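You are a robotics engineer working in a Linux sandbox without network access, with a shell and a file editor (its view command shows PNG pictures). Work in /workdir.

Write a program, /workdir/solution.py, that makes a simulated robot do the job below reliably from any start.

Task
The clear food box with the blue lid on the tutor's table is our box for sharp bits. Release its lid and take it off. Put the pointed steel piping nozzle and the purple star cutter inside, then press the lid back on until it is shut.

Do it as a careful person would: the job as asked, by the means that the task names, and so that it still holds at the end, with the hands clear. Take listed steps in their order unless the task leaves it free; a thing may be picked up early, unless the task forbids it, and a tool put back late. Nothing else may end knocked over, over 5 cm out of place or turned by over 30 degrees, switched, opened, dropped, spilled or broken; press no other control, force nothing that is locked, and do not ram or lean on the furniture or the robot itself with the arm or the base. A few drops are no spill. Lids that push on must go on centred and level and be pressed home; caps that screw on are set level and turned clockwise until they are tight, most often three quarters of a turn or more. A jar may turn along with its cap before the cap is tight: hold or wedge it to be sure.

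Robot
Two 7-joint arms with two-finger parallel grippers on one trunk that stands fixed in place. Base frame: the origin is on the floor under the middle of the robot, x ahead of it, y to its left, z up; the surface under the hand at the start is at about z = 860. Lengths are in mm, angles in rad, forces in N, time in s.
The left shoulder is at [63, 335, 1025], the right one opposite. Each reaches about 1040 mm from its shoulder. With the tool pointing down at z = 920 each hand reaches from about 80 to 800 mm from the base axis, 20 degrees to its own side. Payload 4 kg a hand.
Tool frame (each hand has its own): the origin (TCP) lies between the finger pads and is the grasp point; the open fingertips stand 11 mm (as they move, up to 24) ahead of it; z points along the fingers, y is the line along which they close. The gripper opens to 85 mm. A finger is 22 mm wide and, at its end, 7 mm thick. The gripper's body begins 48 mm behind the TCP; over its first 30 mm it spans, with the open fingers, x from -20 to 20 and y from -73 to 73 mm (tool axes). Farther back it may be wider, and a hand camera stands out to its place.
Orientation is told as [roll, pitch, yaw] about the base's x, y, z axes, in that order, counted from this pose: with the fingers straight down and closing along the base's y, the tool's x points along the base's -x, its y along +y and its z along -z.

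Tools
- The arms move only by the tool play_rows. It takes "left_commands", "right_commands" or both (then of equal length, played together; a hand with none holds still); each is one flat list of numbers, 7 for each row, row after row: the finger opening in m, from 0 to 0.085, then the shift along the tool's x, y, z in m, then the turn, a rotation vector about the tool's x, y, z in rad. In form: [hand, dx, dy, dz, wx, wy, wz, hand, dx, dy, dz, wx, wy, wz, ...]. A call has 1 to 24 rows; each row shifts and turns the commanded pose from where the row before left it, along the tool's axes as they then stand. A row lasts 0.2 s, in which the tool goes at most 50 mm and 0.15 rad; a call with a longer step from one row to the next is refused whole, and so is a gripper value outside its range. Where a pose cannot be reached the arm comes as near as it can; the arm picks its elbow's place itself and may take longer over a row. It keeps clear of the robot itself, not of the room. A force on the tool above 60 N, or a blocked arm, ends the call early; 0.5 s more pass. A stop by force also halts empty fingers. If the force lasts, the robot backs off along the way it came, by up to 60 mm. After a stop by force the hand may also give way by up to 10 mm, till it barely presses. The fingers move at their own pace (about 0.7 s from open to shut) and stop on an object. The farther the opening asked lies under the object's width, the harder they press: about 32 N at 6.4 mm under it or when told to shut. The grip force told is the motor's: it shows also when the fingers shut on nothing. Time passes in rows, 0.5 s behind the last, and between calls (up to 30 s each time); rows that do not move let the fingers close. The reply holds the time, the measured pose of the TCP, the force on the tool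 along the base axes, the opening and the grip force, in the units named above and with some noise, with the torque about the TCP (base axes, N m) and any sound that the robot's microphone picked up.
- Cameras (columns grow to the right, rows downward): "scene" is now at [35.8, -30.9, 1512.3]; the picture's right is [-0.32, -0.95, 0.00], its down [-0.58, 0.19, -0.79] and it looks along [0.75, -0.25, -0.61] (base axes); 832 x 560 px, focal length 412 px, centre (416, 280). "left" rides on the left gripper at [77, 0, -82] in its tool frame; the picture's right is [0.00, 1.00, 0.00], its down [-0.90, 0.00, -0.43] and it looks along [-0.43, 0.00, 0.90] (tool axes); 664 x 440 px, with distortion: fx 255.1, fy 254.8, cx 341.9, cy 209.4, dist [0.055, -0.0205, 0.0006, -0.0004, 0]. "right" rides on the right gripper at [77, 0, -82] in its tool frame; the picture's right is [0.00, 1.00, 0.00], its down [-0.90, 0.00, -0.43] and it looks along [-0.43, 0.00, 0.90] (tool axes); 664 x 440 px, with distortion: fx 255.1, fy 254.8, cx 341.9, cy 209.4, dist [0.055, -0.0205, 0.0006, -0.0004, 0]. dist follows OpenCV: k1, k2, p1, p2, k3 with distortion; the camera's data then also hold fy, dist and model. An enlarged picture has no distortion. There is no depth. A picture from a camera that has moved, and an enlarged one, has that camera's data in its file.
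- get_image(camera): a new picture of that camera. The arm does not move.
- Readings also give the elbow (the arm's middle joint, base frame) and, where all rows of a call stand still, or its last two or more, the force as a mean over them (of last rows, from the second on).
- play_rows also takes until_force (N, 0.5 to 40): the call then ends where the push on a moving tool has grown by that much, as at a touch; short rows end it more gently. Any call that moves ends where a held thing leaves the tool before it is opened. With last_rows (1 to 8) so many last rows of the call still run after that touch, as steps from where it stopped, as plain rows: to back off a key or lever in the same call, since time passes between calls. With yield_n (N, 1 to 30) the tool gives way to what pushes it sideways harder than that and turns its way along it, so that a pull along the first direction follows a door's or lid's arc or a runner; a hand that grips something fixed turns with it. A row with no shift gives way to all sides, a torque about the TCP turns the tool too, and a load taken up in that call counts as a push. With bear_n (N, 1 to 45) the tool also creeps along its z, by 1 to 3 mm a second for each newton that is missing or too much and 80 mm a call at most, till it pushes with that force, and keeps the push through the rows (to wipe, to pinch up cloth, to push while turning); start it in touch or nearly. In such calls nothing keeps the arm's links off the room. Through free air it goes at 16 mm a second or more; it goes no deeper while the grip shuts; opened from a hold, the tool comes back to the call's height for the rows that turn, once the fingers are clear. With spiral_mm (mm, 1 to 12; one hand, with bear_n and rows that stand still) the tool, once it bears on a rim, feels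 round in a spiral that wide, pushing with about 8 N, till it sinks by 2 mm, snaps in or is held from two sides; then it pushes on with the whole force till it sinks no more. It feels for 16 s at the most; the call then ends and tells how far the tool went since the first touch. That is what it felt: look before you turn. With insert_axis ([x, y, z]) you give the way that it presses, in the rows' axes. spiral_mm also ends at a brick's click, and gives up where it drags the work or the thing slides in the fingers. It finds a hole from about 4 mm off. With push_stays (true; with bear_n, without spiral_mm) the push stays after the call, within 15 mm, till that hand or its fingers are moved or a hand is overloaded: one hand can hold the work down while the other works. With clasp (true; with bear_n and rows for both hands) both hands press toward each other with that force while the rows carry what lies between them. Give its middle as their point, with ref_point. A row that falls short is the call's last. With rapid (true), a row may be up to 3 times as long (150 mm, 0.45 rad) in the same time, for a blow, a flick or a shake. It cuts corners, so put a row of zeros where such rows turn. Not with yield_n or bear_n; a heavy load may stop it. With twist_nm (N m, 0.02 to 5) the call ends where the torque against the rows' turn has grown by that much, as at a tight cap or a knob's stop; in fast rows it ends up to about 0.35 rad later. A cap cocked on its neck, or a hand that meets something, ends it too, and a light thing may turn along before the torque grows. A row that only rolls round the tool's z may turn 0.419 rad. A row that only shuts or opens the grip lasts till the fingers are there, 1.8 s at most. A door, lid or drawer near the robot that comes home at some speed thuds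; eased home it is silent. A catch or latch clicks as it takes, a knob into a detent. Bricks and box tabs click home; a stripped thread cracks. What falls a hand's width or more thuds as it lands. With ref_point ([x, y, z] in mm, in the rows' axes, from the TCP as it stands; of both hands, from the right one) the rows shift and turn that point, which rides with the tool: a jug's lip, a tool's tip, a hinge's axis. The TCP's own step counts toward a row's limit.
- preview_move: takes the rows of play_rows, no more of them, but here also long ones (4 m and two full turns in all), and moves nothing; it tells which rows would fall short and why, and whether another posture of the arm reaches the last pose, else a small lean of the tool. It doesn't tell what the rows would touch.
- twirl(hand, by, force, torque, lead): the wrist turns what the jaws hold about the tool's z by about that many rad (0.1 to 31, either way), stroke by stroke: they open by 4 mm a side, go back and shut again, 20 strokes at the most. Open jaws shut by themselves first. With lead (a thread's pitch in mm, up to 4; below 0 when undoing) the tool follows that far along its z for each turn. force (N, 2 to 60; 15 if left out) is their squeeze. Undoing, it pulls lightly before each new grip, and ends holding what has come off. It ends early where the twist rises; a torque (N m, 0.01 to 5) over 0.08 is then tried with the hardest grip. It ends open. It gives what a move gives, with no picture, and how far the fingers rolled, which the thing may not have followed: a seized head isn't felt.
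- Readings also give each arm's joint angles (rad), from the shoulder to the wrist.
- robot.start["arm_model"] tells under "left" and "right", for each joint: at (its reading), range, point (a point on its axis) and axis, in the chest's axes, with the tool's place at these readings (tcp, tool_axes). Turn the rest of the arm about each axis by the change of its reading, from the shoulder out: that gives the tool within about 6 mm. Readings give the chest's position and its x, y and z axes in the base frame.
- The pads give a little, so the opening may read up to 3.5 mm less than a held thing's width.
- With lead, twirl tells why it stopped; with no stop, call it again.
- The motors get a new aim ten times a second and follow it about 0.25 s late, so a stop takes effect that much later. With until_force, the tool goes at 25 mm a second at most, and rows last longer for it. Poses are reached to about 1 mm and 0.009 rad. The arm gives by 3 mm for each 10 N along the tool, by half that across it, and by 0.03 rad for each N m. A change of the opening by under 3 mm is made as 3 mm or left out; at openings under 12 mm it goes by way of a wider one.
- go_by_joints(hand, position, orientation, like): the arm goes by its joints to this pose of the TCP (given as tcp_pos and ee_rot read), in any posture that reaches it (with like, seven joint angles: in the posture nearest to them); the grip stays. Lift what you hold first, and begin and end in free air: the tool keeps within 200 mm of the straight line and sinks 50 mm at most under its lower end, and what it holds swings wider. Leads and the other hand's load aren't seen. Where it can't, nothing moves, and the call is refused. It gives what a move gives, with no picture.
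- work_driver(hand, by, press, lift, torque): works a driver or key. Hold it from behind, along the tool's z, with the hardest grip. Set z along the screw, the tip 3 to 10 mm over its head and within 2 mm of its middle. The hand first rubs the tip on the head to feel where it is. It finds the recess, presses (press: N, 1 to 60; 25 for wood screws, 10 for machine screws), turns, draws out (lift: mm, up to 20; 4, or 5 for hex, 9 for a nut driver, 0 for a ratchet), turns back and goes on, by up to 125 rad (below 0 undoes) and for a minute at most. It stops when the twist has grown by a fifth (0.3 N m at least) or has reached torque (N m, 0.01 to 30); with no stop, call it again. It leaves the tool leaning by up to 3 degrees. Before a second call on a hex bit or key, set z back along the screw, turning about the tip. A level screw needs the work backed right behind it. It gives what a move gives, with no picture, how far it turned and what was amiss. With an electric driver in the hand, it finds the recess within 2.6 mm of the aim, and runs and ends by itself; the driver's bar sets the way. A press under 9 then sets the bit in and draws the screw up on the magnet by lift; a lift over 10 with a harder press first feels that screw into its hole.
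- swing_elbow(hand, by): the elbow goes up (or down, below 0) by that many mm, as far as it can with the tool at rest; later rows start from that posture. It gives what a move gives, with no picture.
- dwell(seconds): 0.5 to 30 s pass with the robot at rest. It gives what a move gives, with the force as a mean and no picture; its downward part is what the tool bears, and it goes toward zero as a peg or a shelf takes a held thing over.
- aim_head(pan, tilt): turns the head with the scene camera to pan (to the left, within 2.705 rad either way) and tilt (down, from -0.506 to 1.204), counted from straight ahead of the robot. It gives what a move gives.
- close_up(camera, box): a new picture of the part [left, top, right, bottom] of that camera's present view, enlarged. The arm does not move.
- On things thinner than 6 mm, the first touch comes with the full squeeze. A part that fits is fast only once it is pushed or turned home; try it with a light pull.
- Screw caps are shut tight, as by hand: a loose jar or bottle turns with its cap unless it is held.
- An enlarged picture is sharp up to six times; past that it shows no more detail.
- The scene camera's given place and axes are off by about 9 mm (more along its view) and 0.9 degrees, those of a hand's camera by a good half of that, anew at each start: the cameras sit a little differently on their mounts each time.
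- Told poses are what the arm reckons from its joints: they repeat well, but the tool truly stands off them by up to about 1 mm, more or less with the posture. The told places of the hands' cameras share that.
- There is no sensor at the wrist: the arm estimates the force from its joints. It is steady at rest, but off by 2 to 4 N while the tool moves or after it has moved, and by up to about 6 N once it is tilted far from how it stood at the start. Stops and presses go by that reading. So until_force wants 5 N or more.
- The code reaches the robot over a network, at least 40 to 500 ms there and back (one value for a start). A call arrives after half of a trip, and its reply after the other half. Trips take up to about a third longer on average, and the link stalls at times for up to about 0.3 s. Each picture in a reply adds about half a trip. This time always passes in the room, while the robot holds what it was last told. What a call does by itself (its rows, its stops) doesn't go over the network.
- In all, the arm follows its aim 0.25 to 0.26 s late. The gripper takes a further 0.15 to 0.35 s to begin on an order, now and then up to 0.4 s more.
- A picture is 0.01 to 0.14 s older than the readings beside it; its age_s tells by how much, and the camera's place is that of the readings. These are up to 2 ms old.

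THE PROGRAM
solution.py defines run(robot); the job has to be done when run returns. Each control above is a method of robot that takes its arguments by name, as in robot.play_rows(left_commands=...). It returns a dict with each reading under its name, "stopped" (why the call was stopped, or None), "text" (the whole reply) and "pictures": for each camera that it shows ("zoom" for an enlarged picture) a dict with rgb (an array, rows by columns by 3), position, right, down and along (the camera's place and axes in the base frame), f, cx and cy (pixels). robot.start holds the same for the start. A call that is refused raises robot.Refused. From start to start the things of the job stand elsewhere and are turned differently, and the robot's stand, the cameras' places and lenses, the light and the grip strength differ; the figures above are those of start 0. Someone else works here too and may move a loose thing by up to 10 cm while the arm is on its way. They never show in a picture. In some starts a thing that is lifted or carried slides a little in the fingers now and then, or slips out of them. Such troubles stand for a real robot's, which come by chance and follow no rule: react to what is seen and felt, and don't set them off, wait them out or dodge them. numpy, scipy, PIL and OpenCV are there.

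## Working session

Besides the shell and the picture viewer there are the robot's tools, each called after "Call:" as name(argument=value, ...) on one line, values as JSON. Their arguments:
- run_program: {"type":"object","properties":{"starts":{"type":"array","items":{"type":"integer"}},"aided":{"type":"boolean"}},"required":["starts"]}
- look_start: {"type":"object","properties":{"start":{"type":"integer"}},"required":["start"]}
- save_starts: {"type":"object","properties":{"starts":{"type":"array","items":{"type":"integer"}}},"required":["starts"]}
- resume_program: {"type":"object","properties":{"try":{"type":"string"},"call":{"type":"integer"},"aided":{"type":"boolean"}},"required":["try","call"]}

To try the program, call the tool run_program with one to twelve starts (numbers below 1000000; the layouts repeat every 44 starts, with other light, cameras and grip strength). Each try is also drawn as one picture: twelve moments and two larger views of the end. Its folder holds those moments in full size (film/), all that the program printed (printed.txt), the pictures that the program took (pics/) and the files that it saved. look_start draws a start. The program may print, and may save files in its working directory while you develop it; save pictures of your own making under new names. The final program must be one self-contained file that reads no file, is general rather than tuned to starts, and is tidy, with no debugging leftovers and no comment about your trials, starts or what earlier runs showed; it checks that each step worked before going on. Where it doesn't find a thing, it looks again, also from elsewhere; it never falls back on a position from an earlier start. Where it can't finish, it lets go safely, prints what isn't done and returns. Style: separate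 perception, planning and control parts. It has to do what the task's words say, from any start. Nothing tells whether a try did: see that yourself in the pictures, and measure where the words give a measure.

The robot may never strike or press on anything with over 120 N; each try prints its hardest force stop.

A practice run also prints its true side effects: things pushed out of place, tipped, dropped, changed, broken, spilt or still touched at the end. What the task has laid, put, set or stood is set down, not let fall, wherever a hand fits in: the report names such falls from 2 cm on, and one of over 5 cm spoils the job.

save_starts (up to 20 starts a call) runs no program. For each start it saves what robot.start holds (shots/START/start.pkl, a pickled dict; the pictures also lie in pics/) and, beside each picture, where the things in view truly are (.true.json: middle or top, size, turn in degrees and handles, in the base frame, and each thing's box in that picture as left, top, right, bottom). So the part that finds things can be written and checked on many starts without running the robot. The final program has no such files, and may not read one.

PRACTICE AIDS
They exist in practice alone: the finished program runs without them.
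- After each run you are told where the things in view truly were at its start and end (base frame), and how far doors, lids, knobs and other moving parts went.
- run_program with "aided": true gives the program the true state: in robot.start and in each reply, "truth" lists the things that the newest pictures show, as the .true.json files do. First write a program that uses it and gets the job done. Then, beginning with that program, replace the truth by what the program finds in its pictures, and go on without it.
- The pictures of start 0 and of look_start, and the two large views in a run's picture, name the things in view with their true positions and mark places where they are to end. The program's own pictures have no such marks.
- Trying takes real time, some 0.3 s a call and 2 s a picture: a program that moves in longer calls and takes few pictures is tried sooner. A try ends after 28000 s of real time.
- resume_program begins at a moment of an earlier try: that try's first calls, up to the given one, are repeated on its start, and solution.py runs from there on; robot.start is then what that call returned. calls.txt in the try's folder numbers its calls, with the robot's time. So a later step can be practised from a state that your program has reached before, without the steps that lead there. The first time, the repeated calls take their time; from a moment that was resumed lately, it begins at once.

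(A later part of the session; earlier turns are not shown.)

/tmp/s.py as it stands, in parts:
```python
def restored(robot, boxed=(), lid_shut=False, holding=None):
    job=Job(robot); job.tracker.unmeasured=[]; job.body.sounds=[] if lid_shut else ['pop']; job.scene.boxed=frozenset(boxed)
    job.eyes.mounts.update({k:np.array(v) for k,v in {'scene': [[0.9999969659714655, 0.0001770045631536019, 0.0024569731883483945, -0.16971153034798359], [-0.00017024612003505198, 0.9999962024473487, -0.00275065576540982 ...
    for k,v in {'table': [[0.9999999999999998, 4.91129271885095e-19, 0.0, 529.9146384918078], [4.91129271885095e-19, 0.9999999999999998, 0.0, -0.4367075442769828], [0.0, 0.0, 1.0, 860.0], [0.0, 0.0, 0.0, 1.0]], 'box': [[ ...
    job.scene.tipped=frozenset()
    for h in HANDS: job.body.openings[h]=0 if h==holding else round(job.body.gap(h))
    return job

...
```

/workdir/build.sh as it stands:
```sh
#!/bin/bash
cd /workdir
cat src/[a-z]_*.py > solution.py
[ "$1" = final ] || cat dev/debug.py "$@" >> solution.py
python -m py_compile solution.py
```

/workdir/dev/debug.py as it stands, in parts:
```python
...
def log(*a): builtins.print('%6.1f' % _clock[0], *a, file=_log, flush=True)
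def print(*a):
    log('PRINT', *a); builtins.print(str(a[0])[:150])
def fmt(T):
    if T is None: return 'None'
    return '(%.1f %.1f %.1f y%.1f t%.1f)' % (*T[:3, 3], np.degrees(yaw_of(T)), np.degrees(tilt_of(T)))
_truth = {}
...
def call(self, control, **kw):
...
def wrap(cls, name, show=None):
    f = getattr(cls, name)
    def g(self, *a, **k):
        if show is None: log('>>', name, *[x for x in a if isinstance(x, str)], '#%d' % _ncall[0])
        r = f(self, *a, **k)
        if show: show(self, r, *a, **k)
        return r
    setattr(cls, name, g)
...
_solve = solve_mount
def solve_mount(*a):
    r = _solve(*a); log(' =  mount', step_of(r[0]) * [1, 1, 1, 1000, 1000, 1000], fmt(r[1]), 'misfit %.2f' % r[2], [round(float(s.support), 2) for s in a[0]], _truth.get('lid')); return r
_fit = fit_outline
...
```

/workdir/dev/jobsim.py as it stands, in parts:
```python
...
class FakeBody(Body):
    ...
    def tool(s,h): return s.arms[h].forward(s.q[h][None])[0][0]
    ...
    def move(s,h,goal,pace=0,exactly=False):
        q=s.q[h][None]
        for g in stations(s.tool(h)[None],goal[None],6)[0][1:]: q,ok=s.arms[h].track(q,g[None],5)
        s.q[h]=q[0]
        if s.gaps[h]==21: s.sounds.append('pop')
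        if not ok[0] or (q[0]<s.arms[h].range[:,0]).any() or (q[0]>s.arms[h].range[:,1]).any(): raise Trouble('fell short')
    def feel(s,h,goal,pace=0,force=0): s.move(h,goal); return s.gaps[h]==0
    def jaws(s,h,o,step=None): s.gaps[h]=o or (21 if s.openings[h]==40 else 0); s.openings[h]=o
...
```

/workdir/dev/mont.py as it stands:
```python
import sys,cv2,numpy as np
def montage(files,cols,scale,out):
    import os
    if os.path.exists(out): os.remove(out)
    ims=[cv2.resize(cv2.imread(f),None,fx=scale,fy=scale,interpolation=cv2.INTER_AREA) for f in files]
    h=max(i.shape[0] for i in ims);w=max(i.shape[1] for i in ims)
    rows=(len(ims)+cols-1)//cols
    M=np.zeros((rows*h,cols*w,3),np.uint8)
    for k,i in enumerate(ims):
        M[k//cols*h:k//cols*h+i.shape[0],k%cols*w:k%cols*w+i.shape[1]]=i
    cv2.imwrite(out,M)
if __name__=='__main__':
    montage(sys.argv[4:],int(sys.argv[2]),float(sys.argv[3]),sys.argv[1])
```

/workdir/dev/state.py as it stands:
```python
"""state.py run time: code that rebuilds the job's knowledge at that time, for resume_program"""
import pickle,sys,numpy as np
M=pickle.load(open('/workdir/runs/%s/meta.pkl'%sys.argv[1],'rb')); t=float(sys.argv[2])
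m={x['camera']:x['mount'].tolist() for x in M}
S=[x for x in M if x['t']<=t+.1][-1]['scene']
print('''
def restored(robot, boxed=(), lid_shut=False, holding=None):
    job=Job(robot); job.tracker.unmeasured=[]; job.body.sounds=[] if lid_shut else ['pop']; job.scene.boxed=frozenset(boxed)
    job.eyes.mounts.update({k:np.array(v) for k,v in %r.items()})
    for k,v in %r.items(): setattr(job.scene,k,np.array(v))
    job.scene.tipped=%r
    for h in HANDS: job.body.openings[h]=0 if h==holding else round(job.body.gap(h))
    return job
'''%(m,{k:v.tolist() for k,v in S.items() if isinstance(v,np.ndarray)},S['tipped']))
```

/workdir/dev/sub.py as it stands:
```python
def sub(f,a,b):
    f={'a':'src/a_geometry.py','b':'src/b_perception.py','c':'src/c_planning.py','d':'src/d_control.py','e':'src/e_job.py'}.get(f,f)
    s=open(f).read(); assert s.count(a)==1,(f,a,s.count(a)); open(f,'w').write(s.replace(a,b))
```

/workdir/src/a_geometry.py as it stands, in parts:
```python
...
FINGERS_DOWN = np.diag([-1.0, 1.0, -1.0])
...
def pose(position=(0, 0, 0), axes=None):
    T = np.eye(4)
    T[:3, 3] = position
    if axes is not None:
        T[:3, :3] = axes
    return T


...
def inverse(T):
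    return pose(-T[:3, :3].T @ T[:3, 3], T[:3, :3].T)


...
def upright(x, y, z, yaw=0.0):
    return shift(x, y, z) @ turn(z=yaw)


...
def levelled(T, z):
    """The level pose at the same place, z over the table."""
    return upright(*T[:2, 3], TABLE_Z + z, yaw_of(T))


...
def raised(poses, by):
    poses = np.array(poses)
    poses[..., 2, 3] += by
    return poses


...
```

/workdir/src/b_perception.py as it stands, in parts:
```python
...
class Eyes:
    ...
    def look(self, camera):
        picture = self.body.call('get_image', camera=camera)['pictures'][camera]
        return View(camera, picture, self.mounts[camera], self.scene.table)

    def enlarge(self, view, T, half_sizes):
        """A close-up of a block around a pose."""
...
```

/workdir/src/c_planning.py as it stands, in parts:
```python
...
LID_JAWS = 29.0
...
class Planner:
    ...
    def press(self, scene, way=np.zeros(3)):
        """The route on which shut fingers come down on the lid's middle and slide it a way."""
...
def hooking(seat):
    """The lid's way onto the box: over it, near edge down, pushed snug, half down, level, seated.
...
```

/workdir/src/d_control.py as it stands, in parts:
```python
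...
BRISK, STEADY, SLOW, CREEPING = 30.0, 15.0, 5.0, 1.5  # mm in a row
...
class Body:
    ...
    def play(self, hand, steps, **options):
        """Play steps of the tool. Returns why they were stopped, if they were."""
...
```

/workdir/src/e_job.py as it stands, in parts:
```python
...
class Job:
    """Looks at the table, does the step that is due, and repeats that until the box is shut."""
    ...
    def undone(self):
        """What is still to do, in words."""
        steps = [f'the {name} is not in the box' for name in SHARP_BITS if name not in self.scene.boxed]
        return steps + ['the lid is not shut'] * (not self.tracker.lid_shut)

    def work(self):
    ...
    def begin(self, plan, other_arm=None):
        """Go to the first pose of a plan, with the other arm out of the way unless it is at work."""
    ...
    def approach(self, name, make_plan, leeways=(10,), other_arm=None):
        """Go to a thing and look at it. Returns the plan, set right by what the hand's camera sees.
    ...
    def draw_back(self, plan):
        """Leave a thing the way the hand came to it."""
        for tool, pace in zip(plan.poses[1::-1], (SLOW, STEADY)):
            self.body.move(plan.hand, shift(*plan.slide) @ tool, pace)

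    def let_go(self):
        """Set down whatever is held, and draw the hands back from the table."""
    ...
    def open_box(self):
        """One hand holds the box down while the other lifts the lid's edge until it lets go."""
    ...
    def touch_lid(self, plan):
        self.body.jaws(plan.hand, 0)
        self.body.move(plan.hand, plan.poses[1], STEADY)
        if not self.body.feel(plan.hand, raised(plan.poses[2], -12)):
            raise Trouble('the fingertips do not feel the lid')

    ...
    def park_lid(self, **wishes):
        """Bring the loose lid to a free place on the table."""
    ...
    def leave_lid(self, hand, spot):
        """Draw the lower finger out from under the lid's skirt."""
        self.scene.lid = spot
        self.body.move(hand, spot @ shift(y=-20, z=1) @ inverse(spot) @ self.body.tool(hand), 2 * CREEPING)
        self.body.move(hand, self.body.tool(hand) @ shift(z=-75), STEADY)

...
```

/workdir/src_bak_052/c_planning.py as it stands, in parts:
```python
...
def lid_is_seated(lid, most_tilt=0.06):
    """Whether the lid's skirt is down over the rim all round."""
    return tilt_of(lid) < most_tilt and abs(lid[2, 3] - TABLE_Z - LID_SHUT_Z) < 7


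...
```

```bash
cd /workdir; ./py dev/state.py 056_start456789 335.8 > /tmp/s0.py; cp /tmp/s0.py /tmp/s.py; cat >> /tmp/s.py <<'E'
def peek(job, tag):
    v=job.eyes.look('right'); job.eyes.enlarge(v, raised(job.scene.box,55), (60,60,25))
    log('   ##',tag,_truth.get('lid'),_truth.get('box'))
def _run(robot):
    job=restored(robot,('nozzle','star'),False,'left'); b=job.body
    seat=upright(631.0,-127.1,913,np.radians(-90.3)); job.scene.box=levelled(seat,0)
    held=inverse(hooking(seat)[1])@b.tool('left')
    log(fmt(held))
    # side view
    best=None
    for pitch in (1.0,0.9,0.8):
      for d in (230,260,200):
        along=np.array([0,np.sin(pitch+.44),-np.cos(pitch+.44)]); z=np.array([0,np.sin(pitch),-np.cos(pitch)])
        y=np.array([1.,0,0]); x=np.cross(y,z)
        if x[2]>0: x,y=-x,-y
        R=np.column_stack([x,y,z])
        for sgn in (-1,):
            R2=R*[sgn,sgn,1]
            T=pose(np.array([640,-127-d,975.]),R2)
            try:
                ang=Rotation.from_matrix(T[:3,:3]@FINGERS_DOWN).as_euler('xyz')
                b.call('go_by_joints',hand='right',position=(T[:3,3]+[0,-60,60]).tolist(),orientation=ang.tolist()); b.move('right',raised(T,-20)); best=T
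            except Trouble as t: log(t)
        if best is not None: break
      if best is not None: break
    peek(job,'hooked')
    st=hooking(seat)[1:]@held
    steps=list(itertools.chain(*map(steps_between,st[:-1],st[1:-1],[CREEPING,2*CREEPING,2*CREEPING])))
    for k,part in enumerate([steps[:7],steps[7:12],steps[12:14],steps[14:15],steps[15:16],steps[16:]]):
        b.play('left',part); peek(job,k)
    b.feel('left',st[-1]); peek(job,'felt')
    b.jaws('left',LID_JAWS); peek(job,'open')
    job.leave_lid('left',seat); peek(job,'left')
E
./build.sh /tmp/s.py
```

```text
(no output)
```

Call:
resume_program(try="056_start456789", call=168, aided=true)

```text
start 456789: the program ran to its end; ended at 349 s after 32 calls; force stops 0; side effects: none; picture: runs/057_start456789/film.png
truly, at the start (base frame, mm): food box middle [630.0, -128.0, 890.0], turned 90.0 degrees; used piping nozzle middle [575.0, 98.0, 881.0], turned -176.0 degrees; star cookie cutter middle [519.0, -232.0, 870.0], turned -38.0 degrees; right tutor socket switch middle [272.0, 77.0, 931.0], turned to -7.0 degrees (shut -7.0, open 7.0); left tutor socket switch middle [272.0, 33.0, 931.0], turned to -7.0 degrees (shut -7.0, open 7.0); lid middle [630.0, -128.0, 919.0], turned 90.0 degrees; two-tier marbled cake middle [525.0, 435.0, 991.0], turned 90.0 degrees; plain cookie middle [410.0, -278.0, 864.0], turned 90.0 degrees
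truly, at the end (base frame, mm): food box middle [639.0, -128.0, 890.0], turned 90.0 degrees; used piping nozzle middle [642.0, -77.0, 885.0], turned -158.0 degrees; star cookie cutter middle [646.0, -145.0, 874.0], turned -36.0 degrees; lid middle [638.0, -127.0, 924.0], turned 89.0 degrees; plain cookie middle [410.0, -278.0, 864.0], turned 90.0 degrees; left tutor socket switch middle [272.0, 33.0, 931.0], turned to -7.0 degrees (shut -7.0, open 7.0); right tutor socket switch middle [272.0, 77.0, 931.0], turned to -7.0 degrees (shut -7.0, open 7.0)
truly, parts that move: right tutor socket switch turns from -7 (shut) to 7 (open) degrees: -7 at the start, -7 to -7 on the way, -7 at the end; left tutor socket switch turns from -7 (shut) to 7 (open) degrees: -7 at the start, -7 to -7 on the way, -7 at the end
```

```bash
cd /workdir; cut -c1-200 runs/057_start456789/log.txt; P=runs/057_start456789/pics; ./py dev/mont.py /tmp/m.png 3 0.75 $(ls $P/*zoom.png | tail -10) $(ls $P/*right.png | tail -2)
```

```text
   0.0 (1.8 -57.4 19.4 y0.0 t124.3)
 324.2    #1 go_b r 0  [640.0, -417.2, 1035.2] [0.002, 1.002, -1.564] F [-1.1, 0.9, -1.5] M [0.19, 0.18, 0.05] gap 59.2  
 325.8    #2 play r 4  [640.3, -357.2, 954.3] [0.0, 1.002, -1.574] F [-0.6, 0.6, -2.0] M [0.07, 0.1, 0.02] gap 59.2  
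 325.8    ## hooked ([619.0, -127.0, 936.0], 89.0, 16, 326) ([632.0, -126.0, 890.0], 90.0, 0, 326)
 328.8    #5 play l 7  [572.0, -128.9, 930.0] [-1.243, 0.007, 1.565] F [2.4, 1.7, -4.6] M [0.06, -0.26, -0.03] gap 20.4  
 328.8    ## 0 ([630.0, -127.0, 936.0], 89.0, 16, 329) ([633.0, -127.0, 890.0], 89.0, 0, 329)
 331.3    #8 play l 5  [574.7, -128.8, 933.2] [-1.117, 0.012, 1.567] F [3.1, 1.9, -5.6] M [-0.07, -0.28, -0.15] gap 20.4  
 331.3    ## 1 ([633.0, -127.0, 931.0], 89.0, 8, 331) ([635.0, -127.0, 890.0], 90.0, 0, 331)
 333.3    #11 play l 2  [577.1, -129.1, 933.8] [-1.061, 0.011, 1.569] F [3.4, 3.3, -4.5] M [-0.19, -0.15, -0.3] gap 20.4  
 333.3    ## 2 ([635.0, -127.0, 929.0], 90.0, 5, 333) ([637.0, -127.0, 890.0], 90.0, 0, 333)
 335.1    #14 play l 1  [579.5, -128.6, 934.7] [-1.03, 0.009, 1.564] F [4.9, 3.2, -4.6] M [-0.18, 0.02, -0.25] gap 20.4  
 335.1    ## 3 ([637.0, -127.0, 929.0], 89.0, 3, 335) ([640.0, -127.0, 890.0], 91.0, 0, 335)
 337.0    #17 play l 1  [580.3, -128.9, 935.5] [-1.011, 0.011, 1.566] F [4.4, 3.9, -1.9] M [0.02, -0.22, -0.32] gap 20.4  
 337.0    ## 4 ([638.0, -127.0, 928.0], 89.0, 2, 337) ([639.0, -127.0, 891.0], 91.0, 1, 337)
 338.8    #20 play l 1  [581.6, -129.1, 936.2] [-0.981, 0.012, 1.565] F [3.1, 3.8, -0.3] M [-0.11, -0.19, -0.22] gap 20.4  
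 338.8    ## 5 ([639.0, -127.0, 928.0], 89.0, 2, 339) ([640.0, -128.0, 891.0], 91.0, 1, 339)
 340.9    #23 play l 3 {'until_force': 5.0} [582.8, -129.4, 934.5] [-0.958, 0.009, 1.565] F [3.0, 2.7, 1.3] M [-0.33, -0.31, -0.19] gap 20.4  
 340.9    ## felt ([640.0, -127.0, 927.0], 89.0, 3, 341) ([641.0, -128.0, 890.0], 91.0, 0, 341)
 343.5    #26 play l 1  [582.5, -129.2, 934.0] [-0.962, 0.009, 1.566] F [3.7, 3.0, -2.5] M [-0.15, 0.04, -0.15] gap 29.2  
 343.5    ## open ([641.0, -127.0, 924.0], 90.0, 4, 344) ([641.0, -128.0, 890.0], 91.0, 0, 344)
 346.5    #29 play l 7  [563.0, -128.2, 933.4] [-0.953, 0.009, 1.564] F [5.5, 2.9, -4.2] M [-0.03, 0.01, -0.18] gap 29.2  
 348.4    #30 play l 5  [502.0, -127.6, 976.4] [-0.948, 0.005, 1.566] F [4.1, 2.7, -4.3] M [-0.11, -0.09, -0.11] gap 29.2  
 348.4    ## left ([638.0, -127.0, 924.0], 89.0, 4, 348) ([639.0, -128.0, 890.0], 90.0, 0, 348)
 348.4 END cpu 1 calls 32
```

View /tmp/m.png

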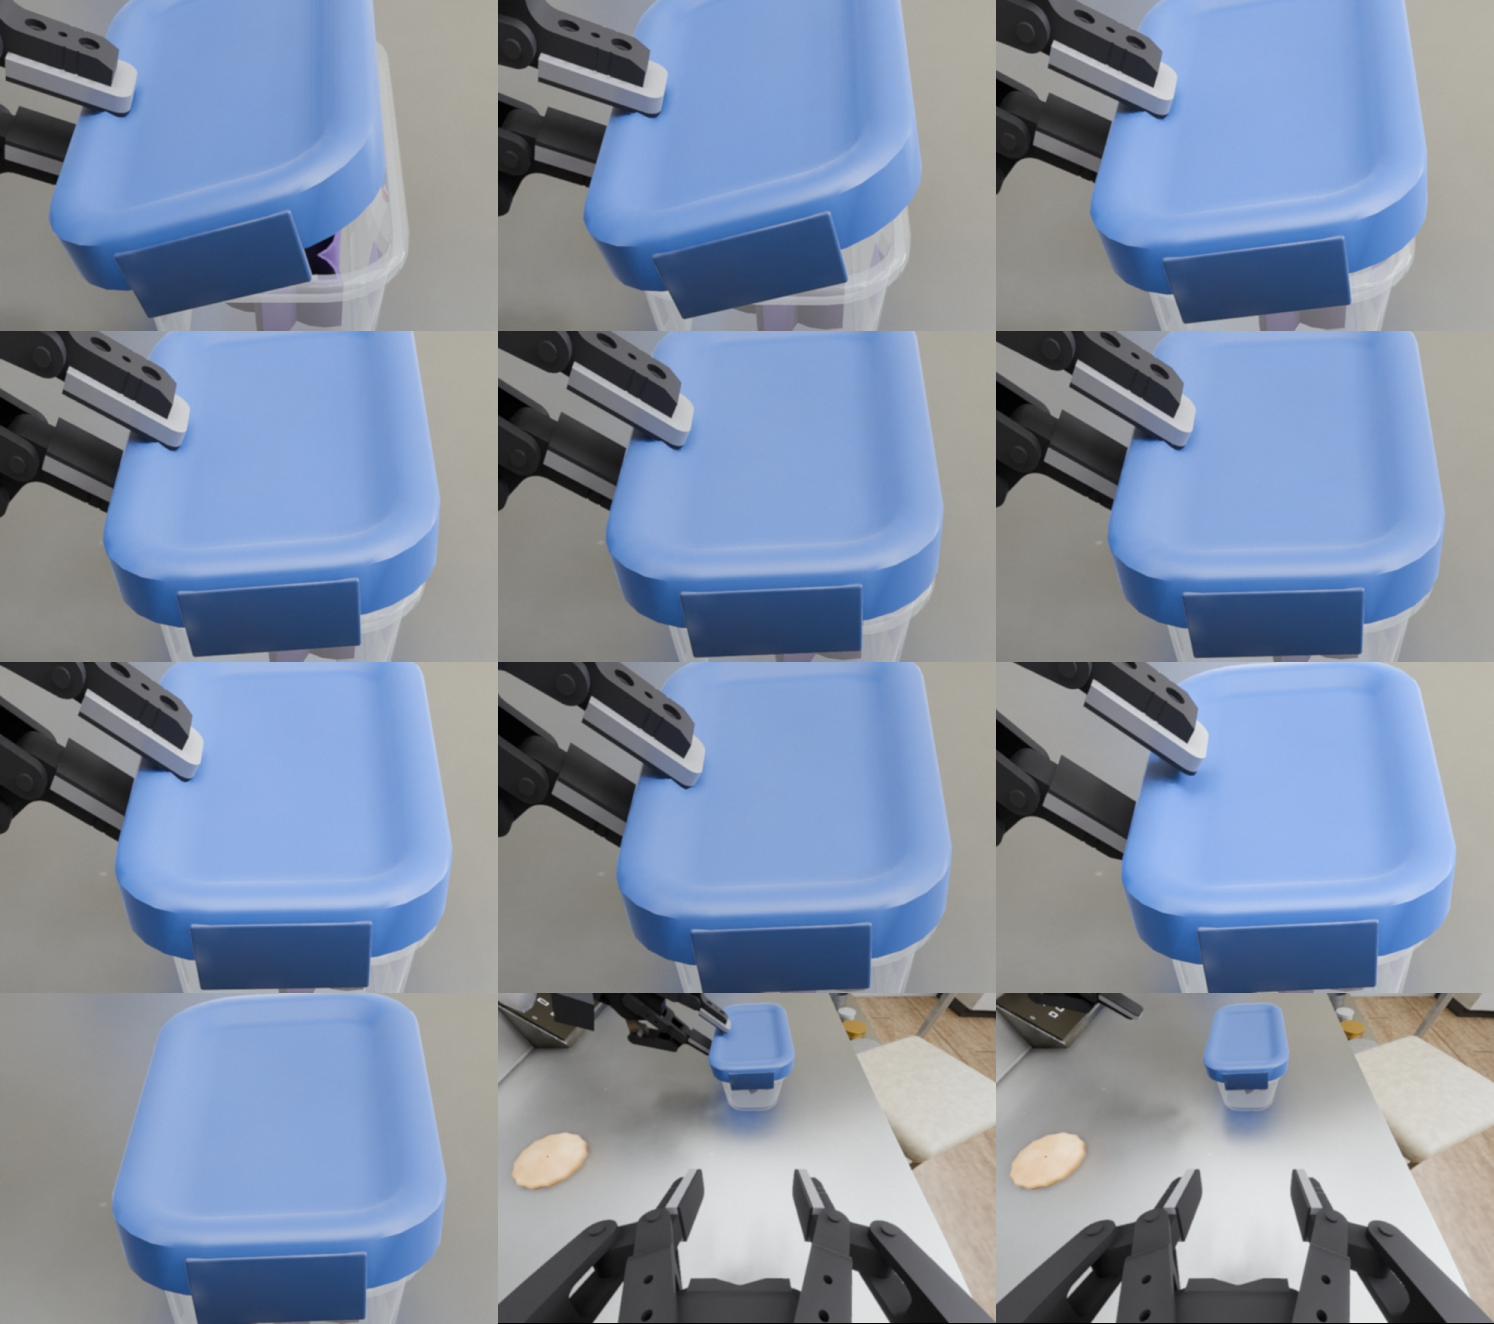

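```bash
cd /workdir; sed -n 176,183p runs/056_start456789/calls.txt; ./py dev/state.py 056_start456789 356.8 > /tmp/s1.py; cp /tmp/s1.py /tmp/s.py; cat >> /tmp/s.py <<'E'
def peek(job, tag):
    v=job.eyes.look('scene')
    log('   ##',tag,_truth.get('lid'),_truth.get('box'))
def _run(robot):
    job=restored(robot,('nozzle','star'),False); b=job.body
    plan=job.planner.press(job.scene); job.begin(plan)
    job.touch_lid(plan); peek(job,'touched')
    for k in range(2):
        r=b.call('play_rows',right_commands=[0,0,0,0,0,0,0]*4,bear_n=34,spiral_mm=5); log(r['text'][:700]); peek(job,'spiral')
        if job.tracker.lid_shut: break
    job.draw_back(plan); peek(job,'end')
E
./build.sh /tmp/s.py; grep -n "def opening" -A75 src/c_planning.py
```

```text
176 336.1 s get_image
177 337.0 s close_up
178 339.0 s play_rows
179 342.6 s go_by_joints
180 342.8 s get_image
181 343.6 s close_up
182 350.0 s go_by_joints
183 353.4 s go_by_joints
457:    def opening(self, scene):
458-        """The plans of the hand that holds the box and of the one that lifts the lid, or None."""
459-        pairs = []
460-        for holder, lifter in (HANDS, HANDS[::-1]):
461-            hold = self.hold(scene, holder)
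462-            pinch = hold and self.pinch(scene, lifter, self.arm_balls(holder, hold.postures[2]))
463-            if pinch:
464-                pairs.append((hold, pinch))
465-        return min(pairs, key=lambda pair: pair[0].cost + pair[1].cost, default=None)
466-
467-    def transfer(self, scene, name, spots, spot_costs, to_box=False, hands=HANDS, held=None, snug=False):
468-        """The route that takes a thing and sets it on one of the spots.
469-
470-        Its poses: look, close by, grip, lifted, over the spot, set down, drawn back. With held (the
471-        tool's pose in the thing's frame) the hand has the thing already and starts where it is.
472-        With snug the fingers open only just wide enough.
473-        """
474-        grips = grips_for(name, scene)
475-        if snug:
476-            grips = replace(grips, opening=(grips.opening + grips.width) / 2)
477-        things, legs = obstacles_for(scene, name), transfer_legs(scene, name, grips, to_box)
478-        if held is not None:
479-            grips = grips.as_held(held)
480-            legs[:3] = [Leg(grips.width, tuple(set(things) - {'trunk'}), 1)] * 3
481-        body, in_tool = body_balls(name, scene), np.linalg.inv(grips.ways[:, 2])
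482-        picks = picking(getattr(scene, name), body, grips)
483-        places = placing(spots, grips, hooked=to_box and name == 'lid')
484-        turning = np.arccos(np.clip((getattr(scene, name) @ grips.turns)[:, :3, 0] @ spots[:, :3, 0].T, -1, 1))
485-        turning_costs = np.where(turning < 2.8, 0.2 * turning, np.inf)
486-        letting_go = replace(legs[4], steps=1, loaded=not legs[4].in_box)
487-
488-        def part_costs(hand, parts, part_legs):
489-            load = body, np.tile(in_tool, (len(parts), 1, 1))
490-            flat = parts.reshape(-1, *parts.shape[2:])
491-            return self.crowding(hand, flat, part_legs, things, load).reshape(parts.shape[:2])
492-
493-        def route_of(hand):
494-            pick_costs = part_costs(hand, picks, legs[:3]) + grips.costs
495-            if not np.isfinite(pick_costs).any():
496-                return None
497-            place_costs = part_costs(hand, places[:, :, 1:], [letting_go]) + spot_costs[:, None]
498-            costs = pick_costs[:, None] + place_costs + turning_costs[..., None]
499-            side, spot, way = np.unravel_index(np.argsort(costs, axis=None)[:600], costs.shape)
500-            routes = np.concatenate([picks[side, way], places[spot, way]], 1)
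501-            plan = self.choose(hand, routes, costs[side, spot, way], legs, things,
502-                               (body, in_tool[way]), held is not None)
503-            return plan and replace(plan, opening=LID_JAWS if name == 'lid' else grips.opening,
504-                                    grip=grips.ways[way[plan.choice], 2], spot=spots[spot[plan.choice]])
505-
506-        return best_of(map(route_of, hands))
507-
508-    def to_box(self, scene, name, hands=HANDS, held=None):
509-        """The route into or onto the box; where the hand does not fit down to the floor, as deep as it does."""
510-        spots, costs = spots_in_box(scene, name)
511-        ways = [(0, False)] if name == 'lid' else itertools.product((0, 7, 14, 21, 28), (False, True))
512-        return first_of(self.transfer(scene, name, raised(spots, short), costs, True, hands, held, snug)
513-                        for short, snug in ways)
514-
515-    def aside(self, scene, name, hands=HANDS, held=None, **wishes):
516-        """The route that takes a thing to a free place on the table."""
517-        spots, costs = spots_on_table(scene, name, **wishes)
518-        return first_of(self.transfer(scene, name, spots, costs, False, hands, held, snug)
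519-                        for snug in (False, True))
520-
521-    def halfway(self, scene, name):
522-        """The route to a place on the table from which a thing can be taken on to the box."""
523-        plan = self.aside(scene, name, near=scene.box)
524-        return plan and self.to_box(replace(scene, **{name: plan.spot}), name) and plan
525-
526-    def press(self, scene, way=np.zeros(3)):
527-        """The route on which shut fingers come down on the lid's middle and slide it a way."""
528-        routes, costs = [], []
529-        for heading, tilt in itertools.product(np.radians(range(-180, 180, 20)), np.arange(5) * 0.15):
530-            middle = shift(*apply(scene.lid, LID_DISH_Z * UP))
531-            tool = middle @ aim(heading, np.pi / 2 - tilt) @ shift(z=-fingertip_ahead(0))
532-            over = raised(tool @ shift(z=-40), 63)
```

Call:
resume_program(try="056_start456789", call=179, aided=true)

```text
start 456789: the program ran to its end; ended at 369 s after 11 calls; force stops 0; side effects: none; picture: runs/058_start456789/film.png
truly, at the start (base frame, mm): food box middle [630.0, -128.0, 890.0], turned 90.0 degrees; used piping nozzle middle [575.0, 98.0, 881.0], turned -176.0 degrees; star cookie cutter middle [519.0, -232.0, 870.0], turned -38.0 degrees; right tutor socket switch middle [272.0, 77.0, 931.0], turned to -7.0 degrees (shut -7.0, open 7.0); left tutor socket switch middle [272.0, 33.0, 931.0], turned to -7.0 degrees (shut -7.0, open 7.0); lid middle [630.0, -128.0, 919.0], turned 90.0 degrees; two-tier marbled cake middle [525.0, 435.0, 991.0], turned 90.0 degrees; plain cookie middle [410.0, -278.0, 864.0], turned 90.0 degrees
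truly, at the end (base frame, mm): food box middle [632.0, -126.0, 890.0], turned 90.0 degrees; used piping nozzle middle [636.0, -75.0, 885.0], turned -158.0 degrees; star cookie cutter middle [640.0, -143.0, 874.0], turned -36.0 degrees; lid middle [632.0, -126.0, 919.0], turned 90.0 degrees; plain cookie middle [410.0, -278.0, 864.0], turned 90.0 degrees; two-tier marbled cake middle [525.0, 435.0, 991.0], turned 90.0 degrees; left tutor socket switch middle [272.0, 33.0, 931.0], turned to -7.0 degrees (shut -7.0, open 7.0); right tutor socket switch middle [272.0, 77.0, 931.0], turned to -7.0 degrees (shut -7.0, open 7.0)
truly, parts that move: right tutor socket switch turns from -7 (shut) to 7 (open) degrees: -7 at the start, -7 to -7 on the way, -7 at the end; left tutor socket switch turns from -7 (shut) to 7 (open) degrees: -7 at the start, -7 to -7 on the way, -7 at the end
```

```bash
cd /workdir; cut -c1-330 runs/058_start456789/log.txt | grep -v "^left_\|^right_\|^chest\|^head"
```

```text
 343.9    #1 go_b r 0  [617.5, -130.8, 1055.7] [0.0, 0.154, -2.795] F [0.5, -2.1, -1.2] M [0.25, 0.01, -0.06] gap 85.2  
 343.9  -  plan right cost 0.2 None [0.34, 0.58, -0.0, 1.03, -0.0, 1.38, 0.01] [0.33, 0.58, -0.02, 1.04, 0.01, 1.37, 0.0]
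 345.6    #2 play r 1  [617.6, -130.9, 1055.6] [-0.002, 0.154, -2.795] F [0.4, -2.1, -1.2] M [0.26, 0.01, -0.04] gap 0.0  
 347.6    #3 play r 6  [623.2, -130.2, 972.0] [0.007, 0.146, -2.793] F [0.5, -2.3, 0.6] M [0.26, 0.12, -0.16] gap 0.0  
 351.4    #4 play r 23 {'until_force': 5.0} [623.8, -129.6, 953.5] [0.0, 0.15, -2.794] F [-1.9, -0.7, 0.9] M [0.06, -0.1, 0.18] gap 0.0 STOP stopped in row 16 (right hand): the force on the tool changed by as much as was asked; the 
 353.2    #5 play r 11 {'until_force': 5.0} [624.5, -129.7, 953.2] [0.0, 0.15, -2.794] F [-1.6, -0.6, 0.9] M [0.05, -0.03, 0.0] gap 0.0 STOP stopped in row 5 (right hand): the force on the tool changed by as much as was asked; the  
 353.2    ## touched ([626.0, -128.0, 924.0], 89.0, 4, 353) ([627.0, -128.0, 890.0], 90.0, 0, 353)
 364.6    #7 play r 4 {'bear_n': 34} [630.9, -129.5, 949.0] [-0.004, 0.127, -2.791] F [-1.3, -1.5, 1.2] M [0.11, 0.25, -0.15] gap 0.0 STOP stopped in row 4 (right hand): it sank and bears again, or is held from two sides; the com ['the right tool went since the first touch: [6.5, -0.1, -4.3]', 'heard: snap']
 364.6 clock: 364.6
right joints allow 
 364.6    ## spiral ([632.0, -126.0, 919.0], 90.0, 0, 365) ([632.0, -126.0, 890.0], 90.0, 0, 365)
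 366.7    #9 play r 5  [623.7, -129.5, 971.4] [-0.002, 0.155, -2.791] F [-0.7, -1.9, -1.6] M [0.35, -0.01, -0.06] gap 0.0  
 368.7    #10 play r 6  [617.7, -130.4, 1055.7] [0.004, 0.145, -2.791] F [-1.4, -0.6, -0.1] M [-0.02, -0.12, -0.18] gap 0.0  
 368.7    ## end ([632.0, -126.0, 919.0], 90.0, 0, 369) ([632.0, -126.0, 890.0], 90.0, 0, 369)
 368.7 END cpu 1 calls 11
```

```bash
cd /workdir; cat > /tmp/e1.py <<'E'
from sub import sub
sub('d','''    def drag(self, hand, way):''','''    def rub_home(self, hand, force):
        """Feel round under a light push until what the fingertips touch sinks, then push it with a force."""
        self.play(hand, [np.zeros(6)] * 4, bear_n=force, spiral_mm=5.0)

    def drag(self, hand, way):''')
sub('e','''        """Press the lid's middle with shut fingers until it snaps home."""
        body, scene = self.body, self.scene
        plan = self.approach('lid', lambda: self.planner.press(scene))
        if not lid_is_seated(scene.lid, 0.09):
            self.park_lid()
            return
        self.touch_lid(plan)
        body.press(plan.hand, 34.0)
        self.draw_back(plan)
''','''        """Press the lid's middle with shut fingers until it snaps home; rub it first if it rides on the rim."""
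        body, scene = self.body, self.scene
        plan = self.approach('lid', lambda: self.planner.press(scene))
        if not lid_is_seated(scene.lid, 0.15):
            self.park_lid()
            return
        self.touch_lid(plan)
        if not lid_is_seated(scene.lid, 0.04):
            body.rub_home(plan.hand, 34.0)
        if not self.tracker.lid_shut:
            body.press(plan.hand, 34.0)
        self.draw_back(plan)
''')
sub('e','''        Each look, the second from close by, has to agree with the one before within its leeway:
        the thing may be on the move.
        """
        for _ in range(4):
''','''        Each look, the second from close by, has to agree with the one before within its leeway:
        the thing may be on the move. Looks that keep disagreeing a little are given more slack.
        """
        for slack in (1, 1, 2, 3):
''')
sub('e','if distance > leeway or angle > 0.2 or','if distance > slack * leeway or angle > 0.2 or')
E
./py /tmp/e1.py; cat > dev/seatchaos.py <<'E'
# deliberately bad seating, several rounds in one run
ATTEMPTS = 8
_rng=[None]
_hook=Job.hook_lid
_spoil=[True]
def hook_lid(self, plan):
    if _spoil[0]:
        r=_rng[0]; e=(r.choice([-1,1])*r.uniform(0,3.5), r.uniform(-6,1), r.uniform(-1,2.5), r.choice([-1,1])*r.uniform(0.0,0.06))
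        log('   ## spoil',np.round(e,2).tolist()); _spoil[0]=False
        plan=replace(plan,spot=plan.spot@upright(*e))
    return _hook(self,plan)
Job.hook_lid=hook_lid
for _n in ('rub_home','press'):
    def _sh(s,r,*a,_n=_n,**k): log('   ##',_n,s.sounds[-1:])
    wrap(Body,_n,_sh)
def _run(robot):
    job=Job(robot); _rng[0]=np.random.default_rng(int(abs(robot.start['left_tcp_pos'][0])*10))
    job.work(); 
    for k in range(ROUNDS):
        if job.undone(): break
        log('   ## round',k,_truth.get('box')); _spoil[0]=True
        try: job.open_box()
        except Trouble as t: log('   ## trouble',t); job.let_go()
        job.work()
    print(str(job.undone()))
ROUNDS=5
E
./build.sh dev/seatchaos.py; sed -n 430,456p src/c_planning.py
```

```text
            routes.append([*onto, *(shift(*way) @ onto[::-1])])
            costs.append(15 * abs(askew) + 3 * (dip - 0.45))
        close = ('table', *moving_with(scene, 'box'))
        legs = [Leg(WIDE_OPEN)] + [Leg(WIDE_OPEN, close, 4)] * 4
        return self.choose(hand, np.array(routes), np.array(costs), legs, obstacles(scene))

    def pinch(self, scene, hand, other_arm):
        """The route on which a hand takes the shut lid by its edge and lifts it."""
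        seats = scene.lid @ np.array([turn(), turn(), turn(z=np.pi), turn(z=np.pi)])
        grips = np.array([pinch_pose(roll) for roll in (-np.pi / 2, np.pi / 2)] * 2)
        tools = seats @ grips
        routes = np.array([[tool @ shift(z=-80), tool @ shift(z=-45), tool, *(unhooking(seat) @ grip)]
                           for tool, seat, grip in zip(tools, raised(seats, 2), grips)])
        legs = [Leg(60), Leg(40, ('box', 'lid'), 3)] + [Leg(21, ('box', 'lid'), 1)] * 3
        plan = self.choose(hand, routes, np.zeros(len(grips)), legs, obstacles(scene, other_arm))
        return plan and replace(plan, opening=40, grip=grips[plan.choice])

    def arm_balls(self, hand, posture):
        """A coarse body of one arm, for the other one to keep clear of."""
        arm = self.arms[hand]
        tool = arm.forward(posture[None])[0][0]
        body = np.array([[0, y, z, 22] for y in (-52, 52) for z in (-5, -35, -65)]
                        + [[0, 0, -80, 42], [80, 0, -100, 28], [50, -25, -156, 35], [50, 25, -156, 35]]
                        + [[0, 0, -z, 48] for z in (130, 190, 250)], float)
        body[:, :3] = apply(tool, body[:, :3])
        return np.vstack([body, np.pad(arm.links(posture), ((0, 0), (0, 1)), constant_values=55)])
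```

Call:
run_program(starts=[456789,31022,88888,110], aided=true)

```text
start 456789: the program crashed; ended at 45 s after 19 calls; force stops 0; side effects: none; picture: runs/059_start456789/film.png
truly, at the start (base frame, mm): food box middle [630.0, -128.0, 890.0], turned 90.0 degrees; used piping nozzle middle [575.0, 98.0, 881.0], turned -176.0 degrees; star cookie cutter middle [519.0, -232.0, 870.0], turned -38.0 degrees; right tutor socket switch middle [272.0, 77.0, 931.0], turned to -7.0 degrees (shut -7.0, open 7.0); left tutor socket switch middle [272.0, 33.0, 931.0], turned to -7.0 degrees (shut -7.0, open 7.0); lid middle [630.0, -128.0, 919.0], turned 90.0 degrees; two-tier marbled cake middle [525.0, 435.0, 991.0], turned 90.0 degrees; plain cookie middle [410.0, -278.0, 864.0], turned 90.0 degrees
truly, at the end (base frame, mm): food box middle [630.0, -128.0, 890.0], turned 90.0 degrees; used piping nozzle middle [575.0, 98.0, 881.0], turned -176.0 degrees; star cookie cutter middle [519.0, -232.0, 870.0], turned -38.0 degrees; lid middle [630.0, -128.0, 919.0], turned 90.0 degrees; plain cookie middle [410.0, -278.0, 864.0], turned 90.0 degrees; left tutor socket switch middle [272.0, 33.0, 931.0], turned to -7.0 degrees (shut -7.0, open 7.0); right tutor socket switch middle [272.0, 77.0, 931.0], turned to -7.0 degrees (shut -7.0, open 7.0)
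truly, parts that move: right tutor socket switch turns from -7 (shut) to 7 (open) degrees: -7 at the start, -7 to -7 on the way, -7 at the end; left tutor socket switch turns from -7 (shut) to 7 (open) degrees: -7 at the start, -7 to -7 on the way, -7 at the end
Traceback (most recent call last):
  File "solution.py", line 2239, in run
    try: _run(robot)
         ~~~~^^^^^^^
  File "solution.py", line 2260, in _run
    job.work();
    ~~~~~~~~^^
  File "solution.py", line 1676, in work
    self.measure_cameras(OUTLOOKS[attempt % len(OUTLOOKS)])
    ~~~~~~~~~~~~~~~~~~~~^^^^^^^^^^^^^^^^^^^^^^^^^^^^^^^^^^^
  File "solution.py", line 1793, in measure_cameras
    self.tracker.measure_hand_camera(hand, self.sight_lid_all_round(hand, outlook))
    ~~~~~~~~~~~~~~~~~~~~~~~~~~~~~~~~^^^^^^^^^^^^^^^^^^^^^^^^^^^^^^^^^^^^^^^^^^^^^^^
  File "solution.py", line 764, in measure_hand_camera
    mount, lid, misfit = solve(sightings)
                         ~~~~~^^^^^^^^^^^
TypeError: solve_mount() got an unexpected keyword argument 'lid'

start 31022: the program crashed; ended at 41 s after 18 calls; force stops 0; side effects: none; picture: runs/059_start31022/film.png
truly, at the start (base frame, mm): food box middle [680.0, 108.0, 890.0], turned 90.0 degrees; used piping nozzle middle [580.0, 285.0, 881.0], turned 30.0 degrees; star cookie cutter middle [633.0, -286.0, 870.0], turned -44.0 degrees; plain cookie middle [460.0, -42.0, 864.0], turned 90.0 degrees; right tutor socket switch middle [322.0, 127.0, 931.0], turned to -7.0 degrees (shut -7.0, open 7.0); left tutor socket switch middle [322.0, 83.0, 931.0], turned to -7.0 degrees (shut -7.0, open 7.0); lid middle [680.0, 108.0, 919.0], turned 90.0 degrees; two-tier marbled cake middle [575.0, 485.0, 991.0], turned 90.0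 degrees
truly, at the end (base frame, mm): food box middle [680.0, 108.0, 890.0], turned 90.0 degrees; used piping nozzle middle [580.0, 285.0, 881.0], turned 30.0 degrees; star cookie cutter middle [633.0, -286.0, 870.0], turned -44.0 degrees; lid middle [680.0, 108.0, 919.0], turned 90.0 degrees; plain cookie middle [460.0, -42.0, 864.0], turned 90.0 degrees; left tutor socket switch middle [322.0, 83.0, 931.0], turned to -7.0 degrees (shut -7.0, open 7.0); right tutor socket switch middle [322.0, 127.0, 931.0], turned to -7.0 degrees (shut -7.0, open 7.0); two-tier marbled cake middle [575.0, 485.0, 991.0], turned 90.0 degrees
truly, parts that move: right tutor socket switch turns from -7 (shut) to 7 (open) degrees: -7 at the start, -7 to -7 on the way, -7 at the end; left tutor socket switch turns from -7 (shut) to 7 (open) degrees: -7 at the start, -7 to -7 on the way, -7 at the end
Traceback (most recent call last):
  File "solution.py", line 2239, in run
    try: _run(robot)
         ~~~~^^^^^^^
  File "solution.py", line 2260, in _run
    job.work();
    ~~~~~~~~^^
  File "solution.py", line 1676, in work
    self.measure_cameras(OUTLOOKS[attempt % len(OUTLOOKS)])
    ~~~~~~~~~~~~~~~~~~~~^^^^^^^^^^^^^^^^^^^^^^^^^^^^^^^^^^^
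  File "solution.py", line 1793, in measure_cameras
    self.tracker.measure_hand_camera(hand, self.sight_lid_all_round(hand, outlook))
    ~~~~~~~~~~~~~~~~~~~~~~~~~~~~~~~~^^^^^^^^^^^^^^^^^^^^^^^^^^^^^^^^^^^^^^^^^^^^^^^
  File "solution.py", line 764, in measure_hand_camera
    mount, lid, misfit = solve(sightings)
                         ~~~~~^^^^^^^^^^^
TypeError: solve_mount() got an unexpected keyword argument 'lid'

start 88888: the program crashed; ended at 45 s after 20 calls; force stops 0; side effects: none; picture: runs/059_start88888/film.png
truly, at the start (base frame, mm): food box middle [680.0, 126.0, 890.0], turned 90.0 degrees; used piping nozzle middle [549.0, 104.0, 881.0], turned 86.0 degrees; star cookie cutter middle [606.0, -107.0, 870.0], turned 13.0 degrees; right tutor socket switch middle [322.0, 127.0, 931.0], turned to -7.0 degrees (shut -7.0, open 7.0); left tutor socket switch middle [322.0, 83.0, 931.0], turned to -7.0 degrees (shut -7.0, open 7.0); plain cookie middle [460.0, -24.0, 864.0], turned 90.0 degrees; lid middle [680.0, 126.0, 919.0], turned 90.0 degrees
truly, at the end (base frame, mm): food box middle [680.0, 126.0, 890.0], turned 90.0 degrees; used piping nozzle middle [549.0, 104.0, 881.0], turned 86.0 degrees; star cookie cutter middle [606.0, -107.0, 870.0], turned 13.0 degrees; lid middle [680.0, 126.0, 919.0], turned 90.0 degrees; plain cookie middle [460.0, -24.0, 864.0], turned 90.0 degrees; right tutor socket switch middle [322.0, 127.0, 931.0], turned to -7.0 degrees (shut -7.0, open 7.0); left tutor socket switch middle [322.0, 83.0, 931.0], turned to -7.0 degrees (shut -7.0, open 7.0); two-tier marbled cake middle [575.0, 485.0, 991.0], turned 90.0 degrees
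truly, parts that move: right tutor socket switch turns from -7 (shut) to 7 (open) degrees: -7 at the start, -7 to -7 on the way, -7 at the end; left tutor socket switch turns from -7 (shut) to 7 (open) degrees: -7 at the start, -7 to -7 on the way, -7 at the end
Traceback (most recent call last):
  File "solution.py", line 2239, in run
    try: _run(robot)
         ~~~~^^^^^^^
  File "solution.py", line 2260, in _run
    job.work();
    ~~~~~~~~^^
  File "solution.py", line 1676, in work
    self.measure_cameras(OUTLOOKS[attempt % len(OUTLOOKS)])
    ~~~~~~~~~~~~~~~~~~~~^^^^^^^^^^^^^^^^^^^^^^^^^^^^^^^^^^^
  File "solution.py", line 1793, in measure_cameras
    self.tracker.measure_hand_camera(hand, self.sight_lid_all_round(hand, outlook))
    ~~~~~~~~~~~~~~~~~~~~~~~~~~~~~~~~^^^^^^^^^^^^^^^^^^^^^^^^^^^^^^^^^^^^^^^^^^^^^^^
  File "solution.py", line 764, in measure_hand_camera
    mount, lid, misfit = solve(sightings)
                         ~~~~~^^^^^^^^^^^
TypeError: solve_mount() got an unexpected keyword argument 'lid'

start 110: the program crashed; ended at 49 s after 18 calls; force stops 0; side effects: none; picture: runs/059_start110/film.png
truly, at the start (base frame, mm): food box middle [578.0, 30.0, 890.0], turned 90.0 degrees; used piping nozzle middle [670.0, 297.0, 881.0], turned -29.0 degrees; star cookie cutter middle [355.0, -286.0, 870.0], turned 18.0 degrees; right tutor socket switch middle [272.0, 127.0, 931.0], turned to -7.0 degrees (shut -7.0, open 7.0); left tutor socket switch middle [272.0, 83.0, 931.0], turned to -7.0 degrees (shut -7.0, open 7.0); plain cookie middle [358.0, -120.0, 864.0], turned 90.0 degrees; lid middle [578.0, 30.0, 919.0], turned 90.0 degrees; two-tier marbled cake middle [525.0, 485.0, 991.0], turned 90.0 degrees
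truly, at the end (base frame, mm): food box middle [578.0, 30.0, 890.0], turned 90.0 degrees; used piping nozzle middle [670.0, 297.0, 881.0], turned -29.0 degrees; star cookie cutter middle [355.0, -286.0, 870.0], turned 18.0 degrees; lid middle [578.0, 30.0, 919.0], turned 90.0 degrees; plain cookie middle [358.0, -120.0, 864.0], turned 90.0 degrees; left tutor socket switch middle [272.0, 83.0, 931.0], turned to -7.0 degrees (shut -7.0, open 7.0); right tutor socket switch middle [272.0, 127.0, 931.0], turned to -7.0 degrees (shut -7.0, open 7.0)
truly, parts that move: right tutor socket switch turns from -7 (shut) to 7 (open) degrees: -7 at the start, -7 to -7 on the way, -7 at the end; left tutor socket switch turns from -7 (shut) to 7 (open) degrees: -7 at the start, -7 to -7 on the way, -7 at the end
Traceback (most recent call last):
  File "solution.py", line 2239, in run
    try: _run(robot)
         ~~~~^^^^^^^
  File "solution.py", line 2260, in _run
    job.work();
    ~~~~~~~~^^
  File "solution.py", line 1676, in work
    self.measure_cameras(OUTLOOKS[attempt % len(OUTLOOKS)])
    ~~~~~~~~~~~~~~~~~~~~^^^^^^^^^^^^^^^^^^^^^^^^^^^^^^^^^^^
  File "solution.py", line 1793, in measure_cameras
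    self.tracker.measure_hand_camera(hand, self.sight_lid_all_round(hand, outlook))
    ~~~~~~~~~~~~~~~~~~~~~~~~~~~~~~~~^^^^^^^^^^^^^^^^^^^^^^^^^^^^^^^^^^^^^^^^^^^^^^^
  File "solution.py", line 764, in measure_hand_camera
    mount, lid, misfit = solve(sightings)
                         ~~~~~^^^^^^^^^^^
TypeError: solve_mount() got an unexpected keyword argument 'lid'
```

```bash
cd /workdir; sed -i 's/^def solve_mount(\*a):/def solve_mount(*a, **k):/; s/r = _solve(\*a); log/r = _solve(*a, **k); log/' dev/debug.py; ./build.sh dev/seatchaos.py; rm -rf runs/059_*
```

```text
(no output)
```

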